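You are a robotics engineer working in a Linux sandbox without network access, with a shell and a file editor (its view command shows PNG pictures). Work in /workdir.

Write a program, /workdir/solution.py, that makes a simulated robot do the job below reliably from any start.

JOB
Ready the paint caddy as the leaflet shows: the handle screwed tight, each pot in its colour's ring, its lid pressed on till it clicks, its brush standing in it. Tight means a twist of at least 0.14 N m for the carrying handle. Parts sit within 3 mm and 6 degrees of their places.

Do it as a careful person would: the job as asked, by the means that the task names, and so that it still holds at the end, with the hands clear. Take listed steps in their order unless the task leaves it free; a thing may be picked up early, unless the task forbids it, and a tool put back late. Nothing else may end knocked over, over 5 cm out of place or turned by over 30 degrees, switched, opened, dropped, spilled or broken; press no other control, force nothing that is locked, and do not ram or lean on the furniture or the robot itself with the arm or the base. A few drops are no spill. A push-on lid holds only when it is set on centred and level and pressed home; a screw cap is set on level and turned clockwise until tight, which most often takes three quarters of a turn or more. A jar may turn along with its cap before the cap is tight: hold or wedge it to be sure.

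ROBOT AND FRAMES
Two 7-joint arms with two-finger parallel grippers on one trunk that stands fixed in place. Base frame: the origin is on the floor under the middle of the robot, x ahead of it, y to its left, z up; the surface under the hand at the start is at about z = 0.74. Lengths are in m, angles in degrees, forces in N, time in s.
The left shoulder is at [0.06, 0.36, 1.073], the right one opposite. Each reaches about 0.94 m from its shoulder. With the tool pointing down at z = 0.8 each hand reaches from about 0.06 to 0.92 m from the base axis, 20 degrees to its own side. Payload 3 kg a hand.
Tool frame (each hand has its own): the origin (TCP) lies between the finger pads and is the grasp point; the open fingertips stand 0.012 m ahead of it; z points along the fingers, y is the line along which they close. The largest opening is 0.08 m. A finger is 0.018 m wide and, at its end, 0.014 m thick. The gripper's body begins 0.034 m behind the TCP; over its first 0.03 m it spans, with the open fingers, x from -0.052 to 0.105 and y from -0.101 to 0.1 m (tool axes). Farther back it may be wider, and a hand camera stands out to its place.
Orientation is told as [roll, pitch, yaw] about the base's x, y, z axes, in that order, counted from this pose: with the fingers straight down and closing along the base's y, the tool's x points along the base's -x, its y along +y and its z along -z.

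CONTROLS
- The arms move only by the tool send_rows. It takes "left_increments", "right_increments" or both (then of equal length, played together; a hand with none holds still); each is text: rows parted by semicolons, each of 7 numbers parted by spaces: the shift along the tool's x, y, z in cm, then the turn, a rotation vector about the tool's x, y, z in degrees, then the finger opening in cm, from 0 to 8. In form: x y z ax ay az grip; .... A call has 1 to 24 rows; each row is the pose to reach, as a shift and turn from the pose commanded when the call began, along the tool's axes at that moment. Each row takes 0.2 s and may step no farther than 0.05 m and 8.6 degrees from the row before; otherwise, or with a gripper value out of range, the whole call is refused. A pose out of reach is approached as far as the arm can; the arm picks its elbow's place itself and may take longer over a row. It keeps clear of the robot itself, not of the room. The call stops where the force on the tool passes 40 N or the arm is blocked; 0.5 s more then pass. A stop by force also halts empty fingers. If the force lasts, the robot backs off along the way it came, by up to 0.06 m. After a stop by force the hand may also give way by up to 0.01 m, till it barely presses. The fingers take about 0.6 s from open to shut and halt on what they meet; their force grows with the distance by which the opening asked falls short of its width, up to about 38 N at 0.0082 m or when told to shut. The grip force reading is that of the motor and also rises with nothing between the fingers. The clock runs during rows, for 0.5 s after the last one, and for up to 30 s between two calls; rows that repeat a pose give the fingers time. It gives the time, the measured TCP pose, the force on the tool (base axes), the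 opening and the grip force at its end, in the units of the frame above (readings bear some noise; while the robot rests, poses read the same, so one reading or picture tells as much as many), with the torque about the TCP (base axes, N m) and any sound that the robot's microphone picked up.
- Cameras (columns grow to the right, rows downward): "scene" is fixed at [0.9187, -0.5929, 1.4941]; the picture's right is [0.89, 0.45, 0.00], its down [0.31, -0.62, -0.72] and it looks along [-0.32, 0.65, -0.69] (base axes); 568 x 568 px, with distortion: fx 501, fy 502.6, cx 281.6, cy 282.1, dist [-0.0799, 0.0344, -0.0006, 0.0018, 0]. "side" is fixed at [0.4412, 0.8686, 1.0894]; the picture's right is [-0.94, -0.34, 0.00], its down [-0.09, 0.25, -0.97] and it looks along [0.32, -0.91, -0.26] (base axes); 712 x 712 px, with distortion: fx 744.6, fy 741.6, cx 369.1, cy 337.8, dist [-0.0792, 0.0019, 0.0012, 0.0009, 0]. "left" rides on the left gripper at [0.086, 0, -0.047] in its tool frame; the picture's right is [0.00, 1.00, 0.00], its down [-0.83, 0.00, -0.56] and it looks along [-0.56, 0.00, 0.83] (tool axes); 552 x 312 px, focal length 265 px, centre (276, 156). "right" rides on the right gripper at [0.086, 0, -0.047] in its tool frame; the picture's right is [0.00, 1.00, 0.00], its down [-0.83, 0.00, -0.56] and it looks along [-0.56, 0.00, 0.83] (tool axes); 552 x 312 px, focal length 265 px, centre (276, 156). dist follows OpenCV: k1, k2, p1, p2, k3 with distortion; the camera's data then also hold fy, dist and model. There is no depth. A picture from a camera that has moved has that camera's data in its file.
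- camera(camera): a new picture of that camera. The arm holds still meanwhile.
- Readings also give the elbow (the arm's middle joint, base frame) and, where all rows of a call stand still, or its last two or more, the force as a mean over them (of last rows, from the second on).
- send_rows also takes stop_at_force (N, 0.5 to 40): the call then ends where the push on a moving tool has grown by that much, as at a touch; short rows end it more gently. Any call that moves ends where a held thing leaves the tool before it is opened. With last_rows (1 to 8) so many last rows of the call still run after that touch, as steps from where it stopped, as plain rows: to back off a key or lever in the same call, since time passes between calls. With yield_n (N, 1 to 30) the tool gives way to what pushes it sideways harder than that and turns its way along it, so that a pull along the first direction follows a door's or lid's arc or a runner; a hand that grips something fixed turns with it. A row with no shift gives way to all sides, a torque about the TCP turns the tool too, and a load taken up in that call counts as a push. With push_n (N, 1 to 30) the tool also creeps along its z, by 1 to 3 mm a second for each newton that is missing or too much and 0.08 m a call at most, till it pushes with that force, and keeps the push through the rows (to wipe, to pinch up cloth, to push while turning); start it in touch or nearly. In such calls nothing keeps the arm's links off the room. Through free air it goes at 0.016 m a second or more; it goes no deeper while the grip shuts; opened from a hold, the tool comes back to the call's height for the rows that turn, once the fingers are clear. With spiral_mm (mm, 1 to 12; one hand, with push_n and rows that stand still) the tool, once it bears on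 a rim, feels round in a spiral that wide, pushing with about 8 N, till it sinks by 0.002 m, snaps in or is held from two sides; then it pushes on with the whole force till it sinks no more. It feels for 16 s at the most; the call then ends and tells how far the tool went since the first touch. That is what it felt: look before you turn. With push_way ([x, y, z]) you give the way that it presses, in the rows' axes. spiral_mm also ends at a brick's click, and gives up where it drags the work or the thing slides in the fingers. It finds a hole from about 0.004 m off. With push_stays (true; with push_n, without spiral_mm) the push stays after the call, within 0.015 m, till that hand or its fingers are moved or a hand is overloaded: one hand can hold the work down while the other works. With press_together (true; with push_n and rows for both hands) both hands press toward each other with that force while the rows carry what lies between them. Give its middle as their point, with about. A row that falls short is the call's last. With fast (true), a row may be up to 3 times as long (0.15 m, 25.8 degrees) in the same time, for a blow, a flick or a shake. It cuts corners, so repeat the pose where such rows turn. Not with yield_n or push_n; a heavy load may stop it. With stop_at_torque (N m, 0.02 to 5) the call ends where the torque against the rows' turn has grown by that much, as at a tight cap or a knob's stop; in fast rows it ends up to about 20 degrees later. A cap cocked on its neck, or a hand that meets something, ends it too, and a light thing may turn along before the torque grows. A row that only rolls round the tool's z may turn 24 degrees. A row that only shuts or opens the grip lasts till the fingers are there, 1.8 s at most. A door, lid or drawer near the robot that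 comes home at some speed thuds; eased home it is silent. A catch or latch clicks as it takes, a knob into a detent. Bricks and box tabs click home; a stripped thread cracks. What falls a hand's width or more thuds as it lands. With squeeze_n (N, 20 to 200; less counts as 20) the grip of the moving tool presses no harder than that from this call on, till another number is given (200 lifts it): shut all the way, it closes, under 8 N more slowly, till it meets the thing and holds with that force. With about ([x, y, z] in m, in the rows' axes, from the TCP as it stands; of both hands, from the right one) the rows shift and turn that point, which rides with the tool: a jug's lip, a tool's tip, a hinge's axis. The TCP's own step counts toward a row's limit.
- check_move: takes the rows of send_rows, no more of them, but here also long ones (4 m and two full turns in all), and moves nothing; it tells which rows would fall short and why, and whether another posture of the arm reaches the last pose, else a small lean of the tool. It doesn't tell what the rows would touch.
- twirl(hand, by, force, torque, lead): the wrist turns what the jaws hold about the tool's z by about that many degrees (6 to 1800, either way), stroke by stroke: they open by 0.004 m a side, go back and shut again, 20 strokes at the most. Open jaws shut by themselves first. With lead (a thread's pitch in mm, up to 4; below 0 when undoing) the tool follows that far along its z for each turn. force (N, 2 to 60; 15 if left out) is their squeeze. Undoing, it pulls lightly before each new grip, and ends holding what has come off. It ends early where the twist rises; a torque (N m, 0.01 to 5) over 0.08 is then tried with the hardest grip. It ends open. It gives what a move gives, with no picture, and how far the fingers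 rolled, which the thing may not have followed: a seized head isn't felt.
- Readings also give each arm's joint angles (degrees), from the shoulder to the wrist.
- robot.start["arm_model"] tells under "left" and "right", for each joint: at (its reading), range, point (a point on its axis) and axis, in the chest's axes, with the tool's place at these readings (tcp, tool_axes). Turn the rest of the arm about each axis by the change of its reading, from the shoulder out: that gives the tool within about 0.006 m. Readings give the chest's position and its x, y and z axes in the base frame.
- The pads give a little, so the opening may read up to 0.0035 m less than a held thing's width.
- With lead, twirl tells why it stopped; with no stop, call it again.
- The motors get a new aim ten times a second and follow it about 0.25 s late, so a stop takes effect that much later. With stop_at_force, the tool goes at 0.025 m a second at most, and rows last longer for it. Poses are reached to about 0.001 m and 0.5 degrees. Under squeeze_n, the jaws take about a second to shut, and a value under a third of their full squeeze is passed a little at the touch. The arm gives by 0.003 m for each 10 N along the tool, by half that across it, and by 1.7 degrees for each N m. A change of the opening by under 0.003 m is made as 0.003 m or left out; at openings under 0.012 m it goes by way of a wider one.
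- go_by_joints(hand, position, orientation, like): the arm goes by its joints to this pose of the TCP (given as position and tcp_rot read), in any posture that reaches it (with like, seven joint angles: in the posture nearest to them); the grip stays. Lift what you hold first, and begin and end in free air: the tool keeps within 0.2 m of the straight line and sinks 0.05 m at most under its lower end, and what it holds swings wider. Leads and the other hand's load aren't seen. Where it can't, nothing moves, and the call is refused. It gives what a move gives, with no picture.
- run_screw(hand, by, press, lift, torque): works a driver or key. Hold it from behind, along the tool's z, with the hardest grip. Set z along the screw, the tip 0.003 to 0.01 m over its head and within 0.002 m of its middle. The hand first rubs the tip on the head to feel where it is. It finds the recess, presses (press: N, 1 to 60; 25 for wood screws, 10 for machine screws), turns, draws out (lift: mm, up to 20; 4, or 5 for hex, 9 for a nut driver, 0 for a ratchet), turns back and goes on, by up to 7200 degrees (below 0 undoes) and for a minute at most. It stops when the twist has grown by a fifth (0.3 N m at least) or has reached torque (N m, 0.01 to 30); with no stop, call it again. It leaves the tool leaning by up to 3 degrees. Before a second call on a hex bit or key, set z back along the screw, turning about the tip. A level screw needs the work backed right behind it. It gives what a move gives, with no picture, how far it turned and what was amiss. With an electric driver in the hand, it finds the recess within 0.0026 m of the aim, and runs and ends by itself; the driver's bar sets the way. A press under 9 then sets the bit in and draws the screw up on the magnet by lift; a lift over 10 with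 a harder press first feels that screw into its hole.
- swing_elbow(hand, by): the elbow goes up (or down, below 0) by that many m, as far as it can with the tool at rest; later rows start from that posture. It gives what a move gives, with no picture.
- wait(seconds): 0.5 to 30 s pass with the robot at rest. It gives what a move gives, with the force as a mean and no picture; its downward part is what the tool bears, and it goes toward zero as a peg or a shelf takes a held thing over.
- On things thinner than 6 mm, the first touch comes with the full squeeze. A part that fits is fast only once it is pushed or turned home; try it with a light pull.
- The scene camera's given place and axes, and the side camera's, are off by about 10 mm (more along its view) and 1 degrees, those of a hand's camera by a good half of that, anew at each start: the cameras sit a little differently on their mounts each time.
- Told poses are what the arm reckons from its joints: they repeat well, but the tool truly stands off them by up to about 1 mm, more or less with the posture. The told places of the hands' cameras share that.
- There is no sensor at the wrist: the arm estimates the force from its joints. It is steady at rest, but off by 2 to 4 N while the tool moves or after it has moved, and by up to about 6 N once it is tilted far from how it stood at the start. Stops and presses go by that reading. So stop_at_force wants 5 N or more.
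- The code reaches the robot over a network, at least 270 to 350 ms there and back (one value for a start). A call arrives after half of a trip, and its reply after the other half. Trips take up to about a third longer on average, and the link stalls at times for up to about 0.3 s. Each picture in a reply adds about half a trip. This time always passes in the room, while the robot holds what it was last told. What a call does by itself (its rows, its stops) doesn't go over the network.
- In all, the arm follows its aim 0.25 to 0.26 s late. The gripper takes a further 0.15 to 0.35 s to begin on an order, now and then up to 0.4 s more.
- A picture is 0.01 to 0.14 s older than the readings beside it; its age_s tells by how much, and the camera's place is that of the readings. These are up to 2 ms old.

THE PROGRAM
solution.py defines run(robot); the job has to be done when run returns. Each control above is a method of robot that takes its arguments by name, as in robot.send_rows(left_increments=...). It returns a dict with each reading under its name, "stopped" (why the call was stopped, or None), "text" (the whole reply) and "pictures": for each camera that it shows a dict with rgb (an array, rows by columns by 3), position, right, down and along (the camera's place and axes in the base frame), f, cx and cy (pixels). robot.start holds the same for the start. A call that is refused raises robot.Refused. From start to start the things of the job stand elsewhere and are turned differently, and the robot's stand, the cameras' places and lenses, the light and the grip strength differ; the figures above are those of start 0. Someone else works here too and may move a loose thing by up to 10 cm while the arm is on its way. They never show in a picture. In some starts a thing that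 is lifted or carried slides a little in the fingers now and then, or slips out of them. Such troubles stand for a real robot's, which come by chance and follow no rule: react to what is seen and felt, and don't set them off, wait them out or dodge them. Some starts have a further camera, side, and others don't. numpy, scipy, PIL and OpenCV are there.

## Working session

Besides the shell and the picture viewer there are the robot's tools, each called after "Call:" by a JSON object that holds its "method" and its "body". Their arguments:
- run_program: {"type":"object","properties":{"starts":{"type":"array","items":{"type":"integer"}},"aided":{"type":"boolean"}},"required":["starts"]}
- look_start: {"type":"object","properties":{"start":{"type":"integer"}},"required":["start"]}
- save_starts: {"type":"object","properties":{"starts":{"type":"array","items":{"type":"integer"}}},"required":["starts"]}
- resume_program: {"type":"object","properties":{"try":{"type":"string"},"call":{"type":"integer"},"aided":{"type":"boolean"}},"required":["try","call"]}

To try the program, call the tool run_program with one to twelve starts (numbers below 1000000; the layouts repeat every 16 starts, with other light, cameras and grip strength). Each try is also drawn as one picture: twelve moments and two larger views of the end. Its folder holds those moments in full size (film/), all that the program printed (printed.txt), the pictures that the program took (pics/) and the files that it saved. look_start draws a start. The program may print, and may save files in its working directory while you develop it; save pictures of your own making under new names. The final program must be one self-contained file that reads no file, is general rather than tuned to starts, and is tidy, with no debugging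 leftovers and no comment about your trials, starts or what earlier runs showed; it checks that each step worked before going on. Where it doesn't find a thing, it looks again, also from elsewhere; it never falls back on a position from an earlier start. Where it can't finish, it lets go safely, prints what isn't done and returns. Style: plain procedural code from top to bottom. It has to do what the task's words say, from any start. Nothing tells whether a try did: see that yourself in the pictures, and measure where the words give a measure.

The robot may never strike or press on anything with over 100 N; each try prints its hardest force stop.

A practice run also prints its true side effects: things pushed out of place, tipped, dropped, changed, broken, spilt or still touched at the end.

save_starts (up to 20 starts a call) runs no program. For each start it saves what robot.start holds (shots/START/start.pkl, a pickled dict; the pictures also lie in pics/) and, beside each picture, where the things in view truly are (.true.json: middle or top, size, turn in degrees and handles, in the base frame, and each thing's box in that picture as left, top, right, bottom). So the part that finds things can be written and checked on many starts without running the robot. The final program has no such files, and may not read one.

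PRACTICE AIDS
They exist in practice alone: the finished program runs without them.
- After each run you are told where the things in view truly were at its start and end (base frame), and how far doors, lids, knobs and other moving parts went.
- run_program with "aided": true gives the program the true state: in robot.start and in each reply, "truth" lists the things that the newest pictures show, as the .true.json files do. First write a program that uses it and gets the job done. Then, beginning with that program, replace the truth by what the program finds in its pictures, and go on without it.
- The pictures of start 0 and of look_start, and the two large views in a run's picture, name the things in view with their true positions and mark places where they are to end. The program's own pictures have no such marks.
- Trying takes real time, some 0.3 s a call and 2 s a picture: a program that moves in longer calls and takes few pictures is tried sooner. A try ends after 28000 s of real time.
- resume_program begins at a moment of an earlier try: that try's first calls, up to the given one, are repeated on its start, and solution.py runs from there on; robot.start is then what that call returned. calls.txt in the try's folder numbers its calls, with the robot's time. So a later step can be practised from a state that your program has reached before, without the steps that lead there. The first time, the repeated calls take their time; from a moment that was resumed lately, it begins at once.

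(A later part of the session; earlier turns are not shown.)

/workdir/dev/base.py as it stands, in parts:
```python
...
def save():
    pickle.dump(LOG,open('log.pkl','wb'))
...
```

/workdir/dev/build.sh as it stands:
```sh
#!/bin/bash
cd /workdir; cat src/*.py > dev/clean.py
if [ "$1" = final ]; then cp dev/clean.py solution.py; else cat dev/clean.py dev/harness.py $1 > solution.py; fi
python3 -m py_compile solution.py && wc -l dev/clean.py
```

```bash
cd /workdir && cat > dev/mont.py <<'E'
import sys,glob
from PIL import Image,ImageDraw
ps=[]
for a in sys.argv[1:]:
    r,n=a.split(':'); f=sorted(glob.glob(f'/workdir/runs/*{r}/pics/{n}*.png' if n!='last' else f'/workdir/runs/*{r}/pics/*left.png'))[-1]; ps.append((a,f))
K=3 if len(ps)<10 else 4; w,h=(552,312) if K==3 else (414,234)
W=Image.new('RGB',(w*K,h*((len(ps)+K-1)//K)))
for i,(a,f) in enumerate(ps):
    im=Image.open(f).convert('RGB').resize((w,h)); ImageDraw.Draw(im).text((4,4),a,fill='white'); W.paste(im,(w*(i%K),h*(i//K)))
W.save('/workdir/dev/mont.png')
E
python3 dev/mont.py 4015:235 4015:251 4015:254 4004:189 4004:197 4004:241; sed -n 190,205p runs/037_start4015/calls.txt | tr '\n' ';'
```

```text
190 345.1 s send_rows;191 346.5 s send_rows;192 348.1 s send_rows;193 349.5 s send_rows;194 351.1 s send_rows;195 351.4 s camera;196 352.9 s check_move;197 358.4 s send_rows;198 359.9 s send_rows;199 360.2 s camera;200 361.4 s send_rows;201 364.2 s send_rows;202 365.2 s send_rows;203 366.9 s send_rows;204 368.4 s send_rows;205 369.7 s send_rows;
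```

View /workdir/dev/mont.png

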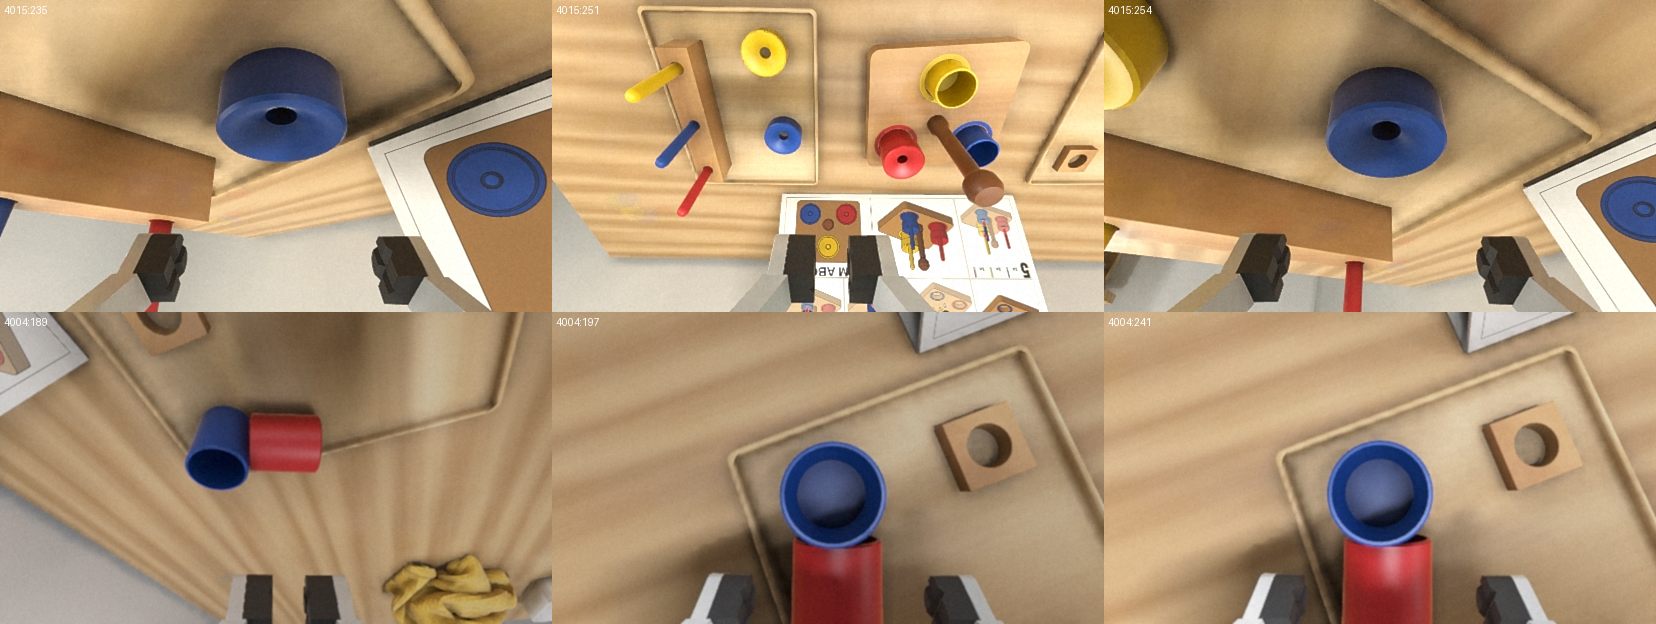

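```bash
cd /workdir && python3 dev/mont.py $(for i in $(seq 4000 4015); do echo start$i:last; done)
```

```text
(no output)
```

View /workdir/dev/mont.png

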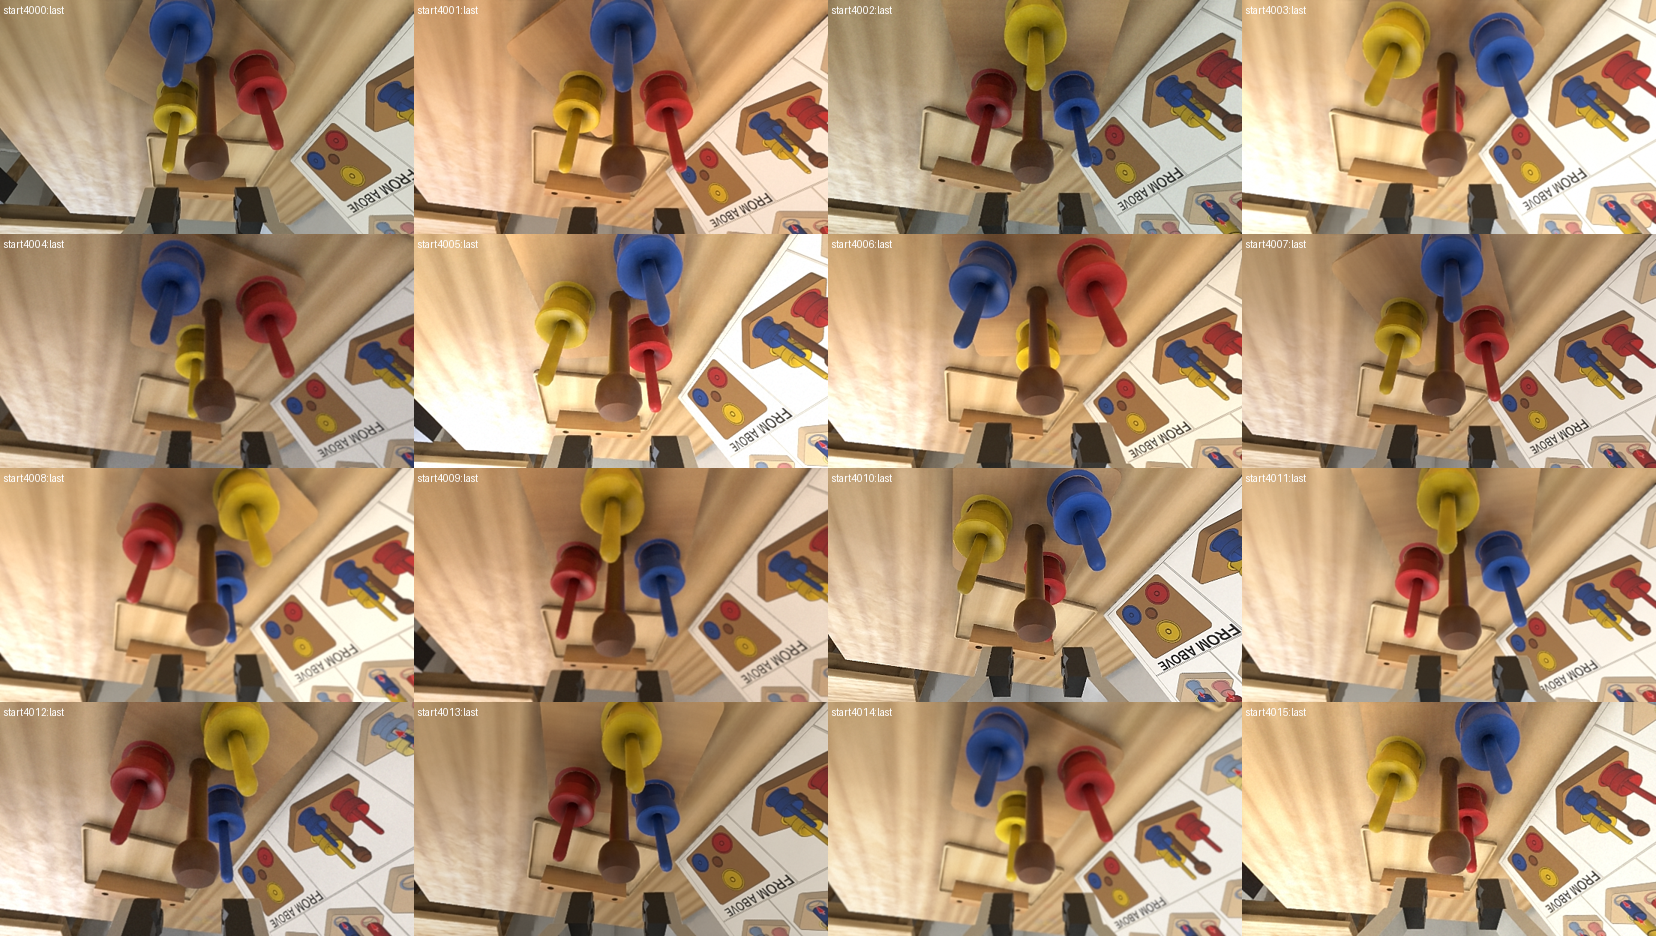

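```bash
cd /workdir && for r in runs/035_*; do echo $r; grep -h "twist\|  lean" $r/full.txt | cut -c1-14 | tr '\n' ';'; echo; grep -h "touched at" $r/full.txt | awk '{printf "%s ",$3}'; echo; done; grep -h "^  twist" runs/*/full.txt | awk '{print $2}' | sort -n | tr '\n' ' '
```

```text
runs/035_start1016
  twist 0.21;  lean 1.1  | ;  lean 1.6  | ;  lean 1.4  | ;
-0.3 -0.8 -0.4 -0.1 5.8 5.3 0.1 3.9 0.5 1.2 -0.0 0.2 
runs/035_start1019
  twist 0.22;  lean 1.2  | ;  lean 0.5  | ;  lean 1.1  | ;
0.3 -1.2 16.5 17.8 0.5 -1.0 0.4 0.2 -0.2 6.0 4.2 0.7 29.3 28.8 -0.1 28.3 -1.0 -1.4 
runs/035_start2001
  twist 0.25;  lean 1.3  | ;  lean 1.2  | ;  lean 0.4  | ;
-0.8 0.2 -0.9 -0.1 0.0 -0.2 0.5 34.3 34.4 34.4 0.7 -0.0 -0.3 
runs/035_start3002
  twist 0.03;  twist 0.09;  twist 0.21;  lean 0.4  | ;  lean 0.8  | ;  lean 1.0  | ;
-0.1 -0.0 -1.0 -1.9 -0.4 -0.5 -0.1 -0.6 30.1 34.0 33.9 30.0 30.0 30.2 29.9 33.5 34.1 0.6 -0.8 
-0.05 -0.03 -0.02 -0.01 -0.01 -0.01 -0.01 0.00 0.01 0.01 0.01 0.02 0.02 0.02 0.02 0.02 0.03 0.03 0.03 0.03 0.04 0.04 0.05 0.09 0.13 0.17 0.17 0.19 0.19 0.20 0.21 0.21 0.21 0.21 0.22 0.22 0.22 0.23 0.24 0.24 0.25 0.25 0.26 0.35 0.40 0.41 0.41 0.41 0.42 0.43 0.46 0.50 0.53 0.61 0.63 
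```

```bash
cd /workdir && dev/build.sh final && awk 'length>120' solution.py | wc -l && cp solution.py dev/final_v4.py && diff dev/final_v3.py solution.py
```

```text
1459 dev/clean.py
0
1046,1048c1046,1051
<     """Fits the thing between the fingers, and tells how well that went."""
<     alike = [rider for rider in riders_of(world) if rider["colour"] == load["colour"] and load["kind"] != "brush"]
<     view = dict(view, free=np.ones_like(view["free"]))
---
>     """Fits the thing between the fingers, and tells how well that went.
>     The black pads take on its tint, so what is much darker than the thing doesn't count as its colour."""
>     colour, tone = load["colour"], np.sqrt(view["light"].max(2))
>     alike = [rider for rider in riders_of(world) if rider["colour"] == colour and load["kind"] != "brush"]
>     own = np.percentile(np.append(tone[silhouette(view, [load]) * view[colour] > 0.5], 1), 75)
>     view = {**view, "free": np.ones_like(view["free"]), colour: view[colour] * ramp(tone / own, 0.3, 0.5)}
```

Call:
{"method": "run_program", "body": {"starts": [4011,5000,5001,5002,5003,5004,5005,5006,5007]}}

```text
start 4011: the program ran to its end; ended at 612 s after 329 calls; force stops 0; side effects: none; picture: runs/038_start4011/film.png
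truly, at the start (base frame, m): paint caddy block middle [0.708, 0.184, 0.762], turned 30.0 degrees; red paint pot middle [0.761, 0.49, 0.771], turned -92.0 degrees; stubby red brush middle [0.84, -0.188, 0.811], turned -90.0 degrees; yellow paint pot middle [0.69, 0.399, 0.771], turned -92.0 degrees; stubby yellow brush middle [0.69, -0.188, 0.811], turned -90.0 degrees; blue paint pot middle [0.848, 0.489, 0.771], turned -92.0 degrees; stubby blue brush middle [0.765, -0.188, 0.811], turned -90.0 degrees; carrying handle middle [0.84, 0.389, 0.819], turned 88.0 degrees; red funnel lid middle [0.765, -0.085, 0.755], turned 90.0 degrees; yellow funnel lid middle [0.679, -0.09, 0.755], turned 90.0 degrees; blue funnel lid middle [0.851, -0.088, 0.755], turned 90.0 degrees; lid and brush tray middle [0.765, -0.13, 0.764], turned -90.0 degrees; paint pot tray middle [0.761, 0.442, 0.749], turned -92.0 degrees
truly, at the end (base frame, m): paint caddy block middle [0.716, 0.183, 0.762], turned 26.0 degrees; red paint pot middle [0.688, 0.118, 0.779], turned -91.0 degrees; stubby red brush middle [0.688, 0.118, 0.823], turned -91.0 degrees; yellow paint pot middle [0.695, 0.225, 0.779], turned -93.0 degrees; stubby yellow brush middle [0.695, 0.225, 0.823], turned -91.0 degrees; blue paint pot middle [0.784, 0.165, 0.779], turned 179.0 degrees; stubby blue brush middle [0.784, 0.165, 0.823], turned -170.0 degrees; carrying handle middle [0.723, 0.169, 0.846], turned 85.0 degrees; red funnel lid middle [0.688, 0.118, 0.81], turned 150.0 degrees; yellow funnel lid middle [0.695, 0.225, 0.81], turned 100.0 degrees; blue funnel lid middle [0.784, 0.165, 0.81], turned 92.0 degrees; purple dabber middle [0.42, 0.88, 0.765], turned -90.0 degrees; orange dabber middle [0.471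, 0.969, 0.769], turned -90.0 degrees; yellow painting shirt middle [0.647, 0.908, 0.772], its own corners (two of the hem, then the upper outer ends) [[0.63, 0.862, 0.741], [0.635, 0.927, 0.741], [0.63, 0.994, 0.741], [0.688, 0.847, 0.741]], the middle of its top edge [0.64, 0.949, 0.774], 19% lying open; white tub middle [0.44, 1.0, 0.76], turned -90.0 degrees
The paint caddy is ready.

start 5000: the program ran to its end; ended at 676 s after 379 calls; force stops 0; side effects: none; picture: runs/038_start5000/film.png
truly, at the start (base frame, m): paint caddy block middle [0.745, 0.143, 0.762], turned -17.0 degrees; red paint pot middle [0.71, 0.435, 0.771], turned -179.0 degrees; stubby red brush middle [0.84, -0.238, 0.811], turned -90.0 degrees; yellow paint pot middle [0.685, 0.356, 0.771], turned -86.0 degrees; stubby yellow brush middle [0.69, -0.238, 0.811], turned -90.0 degrees; blue paint pot middle [0.834, 0.46, 0.771], turned -86.0 degrees; stubby blue brush middle [0.765, -0.238, 0.811], turned -90.0 degrees; carrying handle middle [0.835, 0.36, 0.819], turned 94.0 degrees; red funnel lid middle [0.765, -0.135, 0.755], turned 90.0 degrees; yellow funnel lid middle [0.679, -0.14, 0.755], turned 90.0 degrees; blue funnel lid middle [0.851, -0.138, 0.755], turned 90.0 degrees; lid and brush tray middle [0.765, -0.18, 0.764], turned -90.0 degrees; paint pot tray middle [0.753, 0.405, 0.749], turned -86.0 degrees
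truly, at the end (base frame, m): paint caddy block middle [0.754, 0.147, 0.762], turned -16.0 degrees; red paint pot middle [0.69, 0.118, 0.779], turned -175.0 degrees; stubby red brush middle [0.69, 0.118, 0.823], turned -90.0 degrees; yellow paint pot middle [0.768, 0.191, 0.779], turned -78.0 degrees; stubby yellow brush middle [0.768, 0.191, 0.824], turned -90.0 degrees; blue paint pot middle [0.793, 0.087, 0.779], turned -76.0 degrees; stubby blue brush middle [0.794, 0.088, 0.823], turned -110.0 degrees; carrying handle middle [0.75, 0.132, 0.846], turned 94.0 degrees; red funnel lid middle [0.69, 0.118, 0.81], turned 110.0 degrees; yellow funnel lid middle [0.768, 0.191, 0.81], turned 48.0 degrees; blue funnel lid middle [0.793, 0.087, 0.81], turned -160.0 degrees; yellow painting shirt middle [0.647, 0.858, 0.772], its own corners (two of the hem, then the upper outer ends) [[0.63, 0.812, 0.741], [0.635, 0.877, 0.741], [0.63, 0.944, 0.741], [0.688, 0.797, 0.741]], the middle of its top edge [0.64, 0.899, 0.774], 19% lying open
red pot: it isn't seen where it was
The paint caddy is ready.

start 5001: the program ran to its end; ended at 601 s after 334 calls; force stops 0; side effects: none; picture: runs/038_start5001/film.png
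truly, at the start (base frame, m): paint caddy block middle [0.667, 0.116, 0.762], turned 15.0 degrees; red paint pot middle [0.712, 0.43, 0.771], turned -74.0 degrees; stubby red brush middle [0.777, -0.229, 0.811], turned -85.0 degrees; yellow paint pot middle [0.635, 0.343, 0.771], turned -79.0 degrees; stubby yellow brush middle [0.628, -0.241, 0.811], turned -85.0 degrees; blue paint pot middle [0.768, 0.467, 0.771], turned -79.0 degrees; stubby blue brush middle [0.702, -0.235, 0.811], turned -85.0 degrees; carrying handle middle [0.783, 0.368, 0.819], turned 101.0 degrees; red funnel lid middle [0.682, -0.14, 0.755], turned 0.0 degrees; yellow funnel lid middle [0.609, -0.145, 0.755], turned 95.0 degrees; blue funnel lid middle [0.78, -0.128, 0.755], turned 95.0 degrees; lid and brush tray middle [0.698, -0.177, 0.764], turned -85.0 degrees; purple dabber middle [0.37, 0.83, 0.765], turned -90.0 degrees; yellow painting shirt middle [0.597, 0.858, 0.772], its own corners (two of the hem, then the upper outer ends) [[0.58, 0.812, 0.741], [0.585, 0.877, 0.741], [0.58, 0.944, 0.741], [0.638, 0.797, 0.741]], the middle of its top edge [0.59, 0.899, 0.774], 19% lying open; orange dabber middle [0.421, 0.919, 0.769], turned -90.0 degrees
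truly, at the end (base frame, m): paint caddy block middle [0.666, 0.116, 0.762], turned 15.0 degrees; red paint pot middle [0.627, 0.058, 0.779], turned -74.0 degrees; stubby red brush middle [0.626, 0.058, 0.823], turned -85.0 degrees; yellow paint pot middle [0.655, 0.162, 0.779], turned -79.0 degrees; stubby yellow brush middle [0.654, 0.161, 0.823], turned -85.0 degrees; blue paint pot middle [0.73, 0.086, 0.779], turned -99.0 degrees; stubby blue brush middle [0.73, 0.087, 0.823], turned -75.0 degrees; carrying handle middle [0.67, 0.101, 0.846], turned -77.0 degrees; red funnel lid middle [0.627, 0.058, 0.81], turned 30.0 degrees; yellow funnel lid middle [0.655, 0.162, 0.81], turned 95.0 degrees; blue funnel lid middle [0.73, 0.086, 0.81], turned -125.0 degrees
The paint caddy is ready.

start 5002: the program ran to its end; ended at 575 s after 328 calls; force stops 0; side effects: none; picture: runs/038_start5002/film.png
truly, at the start (base frame, m): paint caddy block middle [0.644, 0.154, 0.762], turned 98.0 degrees; red paint pot middle [0.697, 0.521, 0.771], turned -95.0 degrees; stubby red brush middle [0.79, -0.138, 0.811], turned -90.0 degrees; yellow paint pot middle [0.622, 0.433, 0.771], turned -95.0 degrees; stubby yellow brush middle [0.64, -0.138, 0.811], turned -90.0 degrees; blue paint pot middle [0.784, 0.516, 0.771], turned -95.0 degrees; stubby blue brush middle [0.715, -0.138, 0.811], turned -90.0 degrees; carrying handle middle [0.771, 0.416, 0.819], turned 85.0 degrees; red funnel lid middle [0.724, -0.058, 0.755], turned -15.0 degrees; yellow funnel lid middle [0.629, -0.04, 0.755], turned 90.0 degrees; blue funnel lid middle [0.801, -0.038, 0.755], turned 90.0 degrees; lid and brush tray middle [0.715, -0.08, 0.764], turned -90.0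 degrees; paint pot tray middle [0.695, 0.473, 0.749], turned -95.0 degrees
truly, at the end (base frame, m): paint caddy block middle [0.646, 0.155, 0.762], turned 97.0 degrees; red paint pot middle [0.7, 0.108, 0.779], turned -138.0 degrees; stubby red brush middle [0.7, 0.107, 0.823], turned -90.0 degrees; yellow paint pot middle [0.601, 0.149, 0.779], turned -94.0 degrees; stubby yellow brush middle [0.602, 0.149, 0.823], turned -90.0 degrees; blue paint pot middle [0.685, 0.214, 0.779], turned -95.0 degrees; stubby blue brush middle [0.685, 0.214, 0.823], turned -118.0 degrees; carrying handle middle [0.661, 0.157, 0.846], turned -174.0 degrees; red funnel lid middle [0.7, 0.108, 0.81], turned -89.0 degrees; yellow funnel lid middle [0.601, 0.149, 0.81], turned 90.0 degrees; blue funnel lid middle [0.685, 0.214, 0.81], turned 59.0 degrees
The paint caddy is ready.

start 5003: the program ran to its end; ended at 594 s after 341 calls; force stops 0; side effects: none; picture: runs/038_start5003/film.png
truly, at the start (base frame, m): paint caddy block middle [0.708, 0.184, 0.762], turned 30.0 degrees; red paint pot middle [0.761, 0.49, 0.771], turned -92.0 degrees; stubby red brush middle [0.84, -0.188, 0.811], turned -90.0 degrees; yellow paint pot middle [0.69, 0.399, 0.771], turned -92.0 degrees; stubby yellow brush middle [0.69, -0.188, 0.811], turned -90.0 degrees; blue paint pot middle [0.848, 0.489, 0.771], turned -92.0 degrees; stubby blue brush middle [0.765, -0.188, 0.811], turned -90.0 degrees; carrying handle middle [0.84, 0.389, 0.819], turned 88.0 degrees; red funnel lid middle [0.765, -0.085, 0.755], turned 90.0 degrees; yellow funnel lid middle [0.679, -0.09, 0.755], turned 90.0 degrees; blue funnel lid middle [0.851, -0.088, 0.755], turned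 90.0 degrees; lid and brush tray middle [0.765, -0.13, 0.764], turned -90.0 degrees; paint pot tray middle [0.761, 0.442, 0.749], turned -92.0 degrees
truly, at the end (base frame, m): paint caddy block middle [0.708, 0.183, 0.762], turned 30.0 degrees; red paint pot middle [0.684, 0.115, 0.779], turned -91.0 degrees; stubby red brush middle [0.684, 0.116, 0.823], turned -89.0 degrees; yellow paint pot middle [0.684, 0.224, 0.779], turned -99.0 degrees; stubby yellow brush middle [0.684, 0.224, 0.823], turned -90.0 degrees; blue paint pot middle [0.779, 0.17, 0.779], turned 175.0 degrees; stubby blue brush middle [0.778, 0.17, 0.823], turned 169.0 degrees; carrying handle middle [0.716, 0.17, 0.846], turned -132.0 degrees; red funnel lid middle [0.684, 0.115, 0.81], turned 141.0 degrees; yellow funnel lid middle [0.684, 0.224, 0.81], turned 84.0 degrees; blue funnel lid middle [0.779, 0.17, 0.81], turned 109.0 degrees; purple dabber middle [0.42, 0.88, 0.765], turned -90.0 degrees; orange dabber middle [0.471, 0.969, 0.769], turned -90.0 degrees; yellow painting shirt middle [0.647, 0.908, 0.772], its own corners (two of the hem, then the upper outer ends) [[0.63, 0.862, 0.741], [0.635, 0.927, 0.741], [0.63, 0.994, 0.741], [0.688, 0.847, 0.741]], the middle of its top edge [0.64, 0.949, 0.774], 19% lying open; white tub middle [0.44, 1.0, 0.76], turned -90.0 degrees
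The paint caddy is ready.

start 5004: the program ran to its end; ended at 570 s after 320 calls; force stops 0; side effects: none; picture: runs/038_start5004/film.png
truly, at the start (base frame, m): paint caddy block middle [0.673, 0.233, 0.762], turned -8.0 degrees; red paint pot middle [0.675, 0.511, 0.771], turned 116.0 degrees; stubby red brush middle [0.726, -0.136, 0.811], turned -92.0 degrees; yellow paint pot middle [0.589, 0.435, 0.771], turned -91.0 degrees; stubby yellow brush middle [0.576, -0.13, 0.811], turned -92.0 degrees; blue paint pot middle [0.745, 0.529, 0.771], turned -91.0 degrees; stubby blue brush middle [0.651, -0.133, 0.811], turned -92.0 degrees; carrying handle middle [0.739, 0.429, 0.819], turned 89.0 degrees; red funnel lid middle [0.655, -0.03, 0.755], turned 88.0 degrees; yellow funnel lid middle [0.569, -0.032, 0.755], turned 88.0 degrees; blue funnel lid middle [0.741, -0.036, 0.755], turned 88.0 degrees; lid and brush tray middle [0.653, -0.075, 0.764], turned -92.0 degrees; paint pot tray middle [0.66, 0.48, 0.749], turned -91.0 degrees; paint caddy leaflet middle [0.917, 0.186, 0.873], turned -89.0 degrees
truly, at the end (base frame, m): paint caddy block middle [0.679, 0.235, 0.762], turned -13.0 degrees; red paint pot middle [0.617, 0.202, 0.779], turned 116.0 degrees; stubby red brush middle [0.616, 0.202, 0.823], turned -92.0 degrees; yellow paint pot middle [0.69, 0.28, 0.779], turned -101.0 degrees; stubby yellow brush middle [0.691, 0.28, 0.823], turned -92.0 degrees; blue paint pot middle [0.72, 0.177, 0.779], turned -140.0 degrees; stubby blue brush middle [0.719, 0.177, 0.823], turned -171.0 degrees; carrying handle middle [0.675, 0.22, 0.846], turned -154.0 degrees; red funnel lid middle [0.617, 0.202, 0.81], turned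 88.0 degrees; yellow funnel lid middle [0.69, 0.28, 0.81], turned 77.0 degrees; blue funnel lid middle [0.72, 0.177, 0.81], turned -42.0 degrees; paint pot tray middle [0.66, 0.48, 0.749], turned -91.0 degrees
The paint caddy is ready.

start 5005: the program ran to its end; ended at 609 s after 368 calls; force stops 0; side effects: none; picture: runs/038_start5005/film.png
truly, at the start (base frame, m): paint caddy block middle [0.616, 0.185, 0.762], turned 14.0 degrees; red paint pot middle [0.628, 0.513, 0.771], turned -13.0 degrees; stubby red brush middle [0.722, -0.142, 0.811], turned -92.0 degrees; yellow paint pot middle [0.583, 0.432, 0.771], turned -96.0 degrees; stubby yellow brush middle [0.572, -0.138, 0.811], turned -92.0 degrees; blue paint pot middle [0.748, 0.51, 0.771], turned -96.0 degrees; stubby blue brush middle [0.647, -0.14, 0.811], turned -92.0 degrees; carrying handle middle [0.732, 0.411, 0.819], turned 84.0 degrees; red funnel lid middle [0.659, -0.048, 0.755], turned -23.0 degrees; yellow funnel lid middle [0.564, -0.04, 0.755], turned 88.0 degrees; blue funnel lid middle [0.736, -0.042, 0.755], turned 88.0 degrees; lid and brush tray middle [0.648, -0.082, 0.764], turned -92.0 degrees; paint pot tray middle [0.658, 0.47, 0.749], turned -96.0 degrees; paint caddy leaflet middle [0.915, 0.2, 0.873], turned -90.0 degrees
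truly, at the end (base frame, m): paint caddy block middle [0.618, 0.186, 0.762], turned 13.0 degrees; red paint pot middle [0.577, 0.129, 0.779], turned -13.0 degrees; stubby red brush middle [0.577, 0.129, 0.823], turned -81.0 degrees; yellow paint pot middle [0.608, 0.232, 0.779], turned -94.0 degrees; stubby yellow brush middle [0.607, 0.232, 0.823], turned -92.0 degrees; blue paint pot middle [0.682, 0.153, 0.779], turned -108.0 degrees; stubby blue brush middle [0.681, 0.153, 0.823], turned -151.0 degrees; carrying handle middle [0.622, 0.171, 0.846], turned -177.0 degrees; red funnel lid middle [0.577, 0.129, 0.81], turned 37.0 degrees; yellow funnel lid middle [0.608, 0.232, 0.81], turned 91.0 degrees; blue funnel lid middle [0.682, 0.153, 0.81], turned -33.0 degrees; yellow painting shirt middle [0.547, 0.958, 0.772], its own corners (two of the hem, then the upper outer ends) [[0.53, 0.912, 0.741], [0.535, 0.977, 0.741], [0.53, 1.044, 0.741], [0.588, 0.897, 0.741]], the middle of its top edge [0.54, 0.999, 0.774], 19% lying open; paint pot tray middle [0.658, 0.47, 0.749], turned -96.0 degrees
The paint caddy is ready.

start 5006: the program ran to its end; ended at 697 s after 408 calls; force stops 0; side effects: none; picture: runs/038_start5006/film.png
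truly, at the start (base frame, m): paint caddy block middle [0.663, 0.127, 0.762], turned -180.0 degrees; red paint pot middle [0.721, 0.418, 0.771], turned -140.0 degrees; stubby red brush middle [0.765, -0.242, 0.811], turned -92.0 degrees; yellow paint pot middle [0.641, 0.347, 0.771], turned -91.0 degrees; stubby yellow brush middle [0.616, -0.237, 0.811], turned -92.0 degrees; blue paint pot middle [0.797, 0.44, 0.771], turned -91.0 degrees; stubby blue brush middle [0.691, -0.24, 0.811], turned -92.0 degrees; carrying handle middle [0.791, 0.34, 0.819], turned 89.0 degrees; red funnel lid middle [0.693, -0.137, 0.755], turned 88.0 degrees; yellow funnel lid middle [0.607, -0.139, 0.755], turned 88.0 degrees; blue funnel lid middle [0.779, -0.142, 0.755], turned 88.0 degrees; lid and brush tray middle [0.692, -0.182, 0.764], turned -92.0 degrees; paint pot tray middle [0.712, 0.391, 0.749], turned -91.0 degrees; paint caddy leaflet middle [0.965, 0.1, 0.873], turned -90.0 degrees
truly, at the end (base frame, m): paint caddy block middle [0.657, 0.127, 0.762], turned 175.0 degrees; red paint pot middle [0.714, 0.169, 0.779], turned -122.0 degrees; stubby red brush middle [0.713, 0.168, 0.824], turned 98.0 degrees; yellow paint pot middle [0.654, 0.082, 0.779], turned -86.0 degrees; stubby yellow brush middle [0.654, 0.082, 0.823], turned -52.0 degrees; blue paint pot middle [0.607, 0.178, 0.779], turned -87.0 degrees; stubby blue brush middle [0.607, 0.178, 0.824], turned -93.0 degrees; carrying handle middle [0.658, 0.142, 0.846], turned -175.0 degrees; red funnel lid middle [0.714, 0.169, 0.81], turned 37.0 degrees; yellow funnel lid middle [0.654, 0.082, 0.81], turned 129.0 degrees; blue funnel lid middle [0.607, 0.178, 0.81], turned 112.0 degrees; purple dabber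 middle [0.37, 0.83, 0.765], turned -90.0 degrees; orange dabber middle [0.421, 0.919, 0.769], turned -90.0 degrees; yellow painting shirt middle [0.597, 0.858, 0.772], its own corners (two of the hem, then the upper outer ends) [[0.58, 0.812, 0.741], [0.585, 0.877, 0.741], [0.58, 0.944, 0.741], [0.638, 0.797, 0.741]], the middle of its top edge [0.59, 0.899, 0.774], 19% lying open; white tub middle [0.39, 0.95, 0.76], turned -90.0 degrees
yellow pot: it isn't seen where it was
The paint caddy is ready.

start 5007: the program ran to its end; ended at 645 s after 361 calls; force stops 0; side effects: none; picture: runs/038_start5007/film.png
truly, at the start (base frame, m): paint caddy block middle [0.65, 0.088, 0.762], turned 98.0 degrees; red paint pot middle [0.654, 0.436, 0.771], turned -89.0 degrees; stubby red brush middle [0.74, -0.238, 0.811], turned -90.0 degrees; yellow paint pot middle [0.588, 0.342, 0.771], turned -89.0 degrees; stubby yellow brush middle [0.59, -0.238, 0.811], turned -90.0 degrees; blue paint pot middle [0.741, 0.44, 0.771], turned -89.0 degrees; stubby blue brush middle [0.665, -0.238, 0.811], turned -90.0 degrees; carrying handle middle [0.738, 0.34, 0.819], turned 91.0 degrees; red funnel lid middle [0.665, -0.135, 0.755], turned 90.0 degrees; yellow funnel lid middle [0.579, -0.14, 0.755], turned 90.0 degrees; blue funnel lid middle [0.751, -0.138, 0.755], turned 90.0 degrees; lid and brush tray middle [0.665, -0.18, 0.764], turned -90.0 degrees; paint pot tray middle [0.657, 0.389, 0.749], turned -89.0 degrees
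truly, at the end (base frame, m): paint caddy block middle [0.65, 0.088, 0.762], turned 98.0 degrees; red paint pot middle [0.703, 0.04, 0.779], turned -130.0 degrees; stubby red brush middle [0.703, 0.041, 0.823], turned -90.0 degrees; yellow paint pot middle [0.603, 0.082, 0.779], turned -89.0 degrees; stubby yellow brush middle [0.603, 0.082, 0.823], turned -89.0 degrees; blue paint pot middle [0.689, 0.148, 0.779], turned -88.0 degrees; stubby blue brush middle [0.689, 0.148, 0.823], turned -109.0 degrees; carrying handle middle [0.665, 0.09, 0.846], turned -149.0 degrees; red funnel lid middle [0.703, 0.04, 0.81], turned 28.0 degrees; yellow funnel lid middle [0.603, 0.082, 0.81], turned 81.0 degrees; blue funnel lid middle [0.689, 0.148, 0.81], turned 71.0 degrees
The paint caddy is ready.
```

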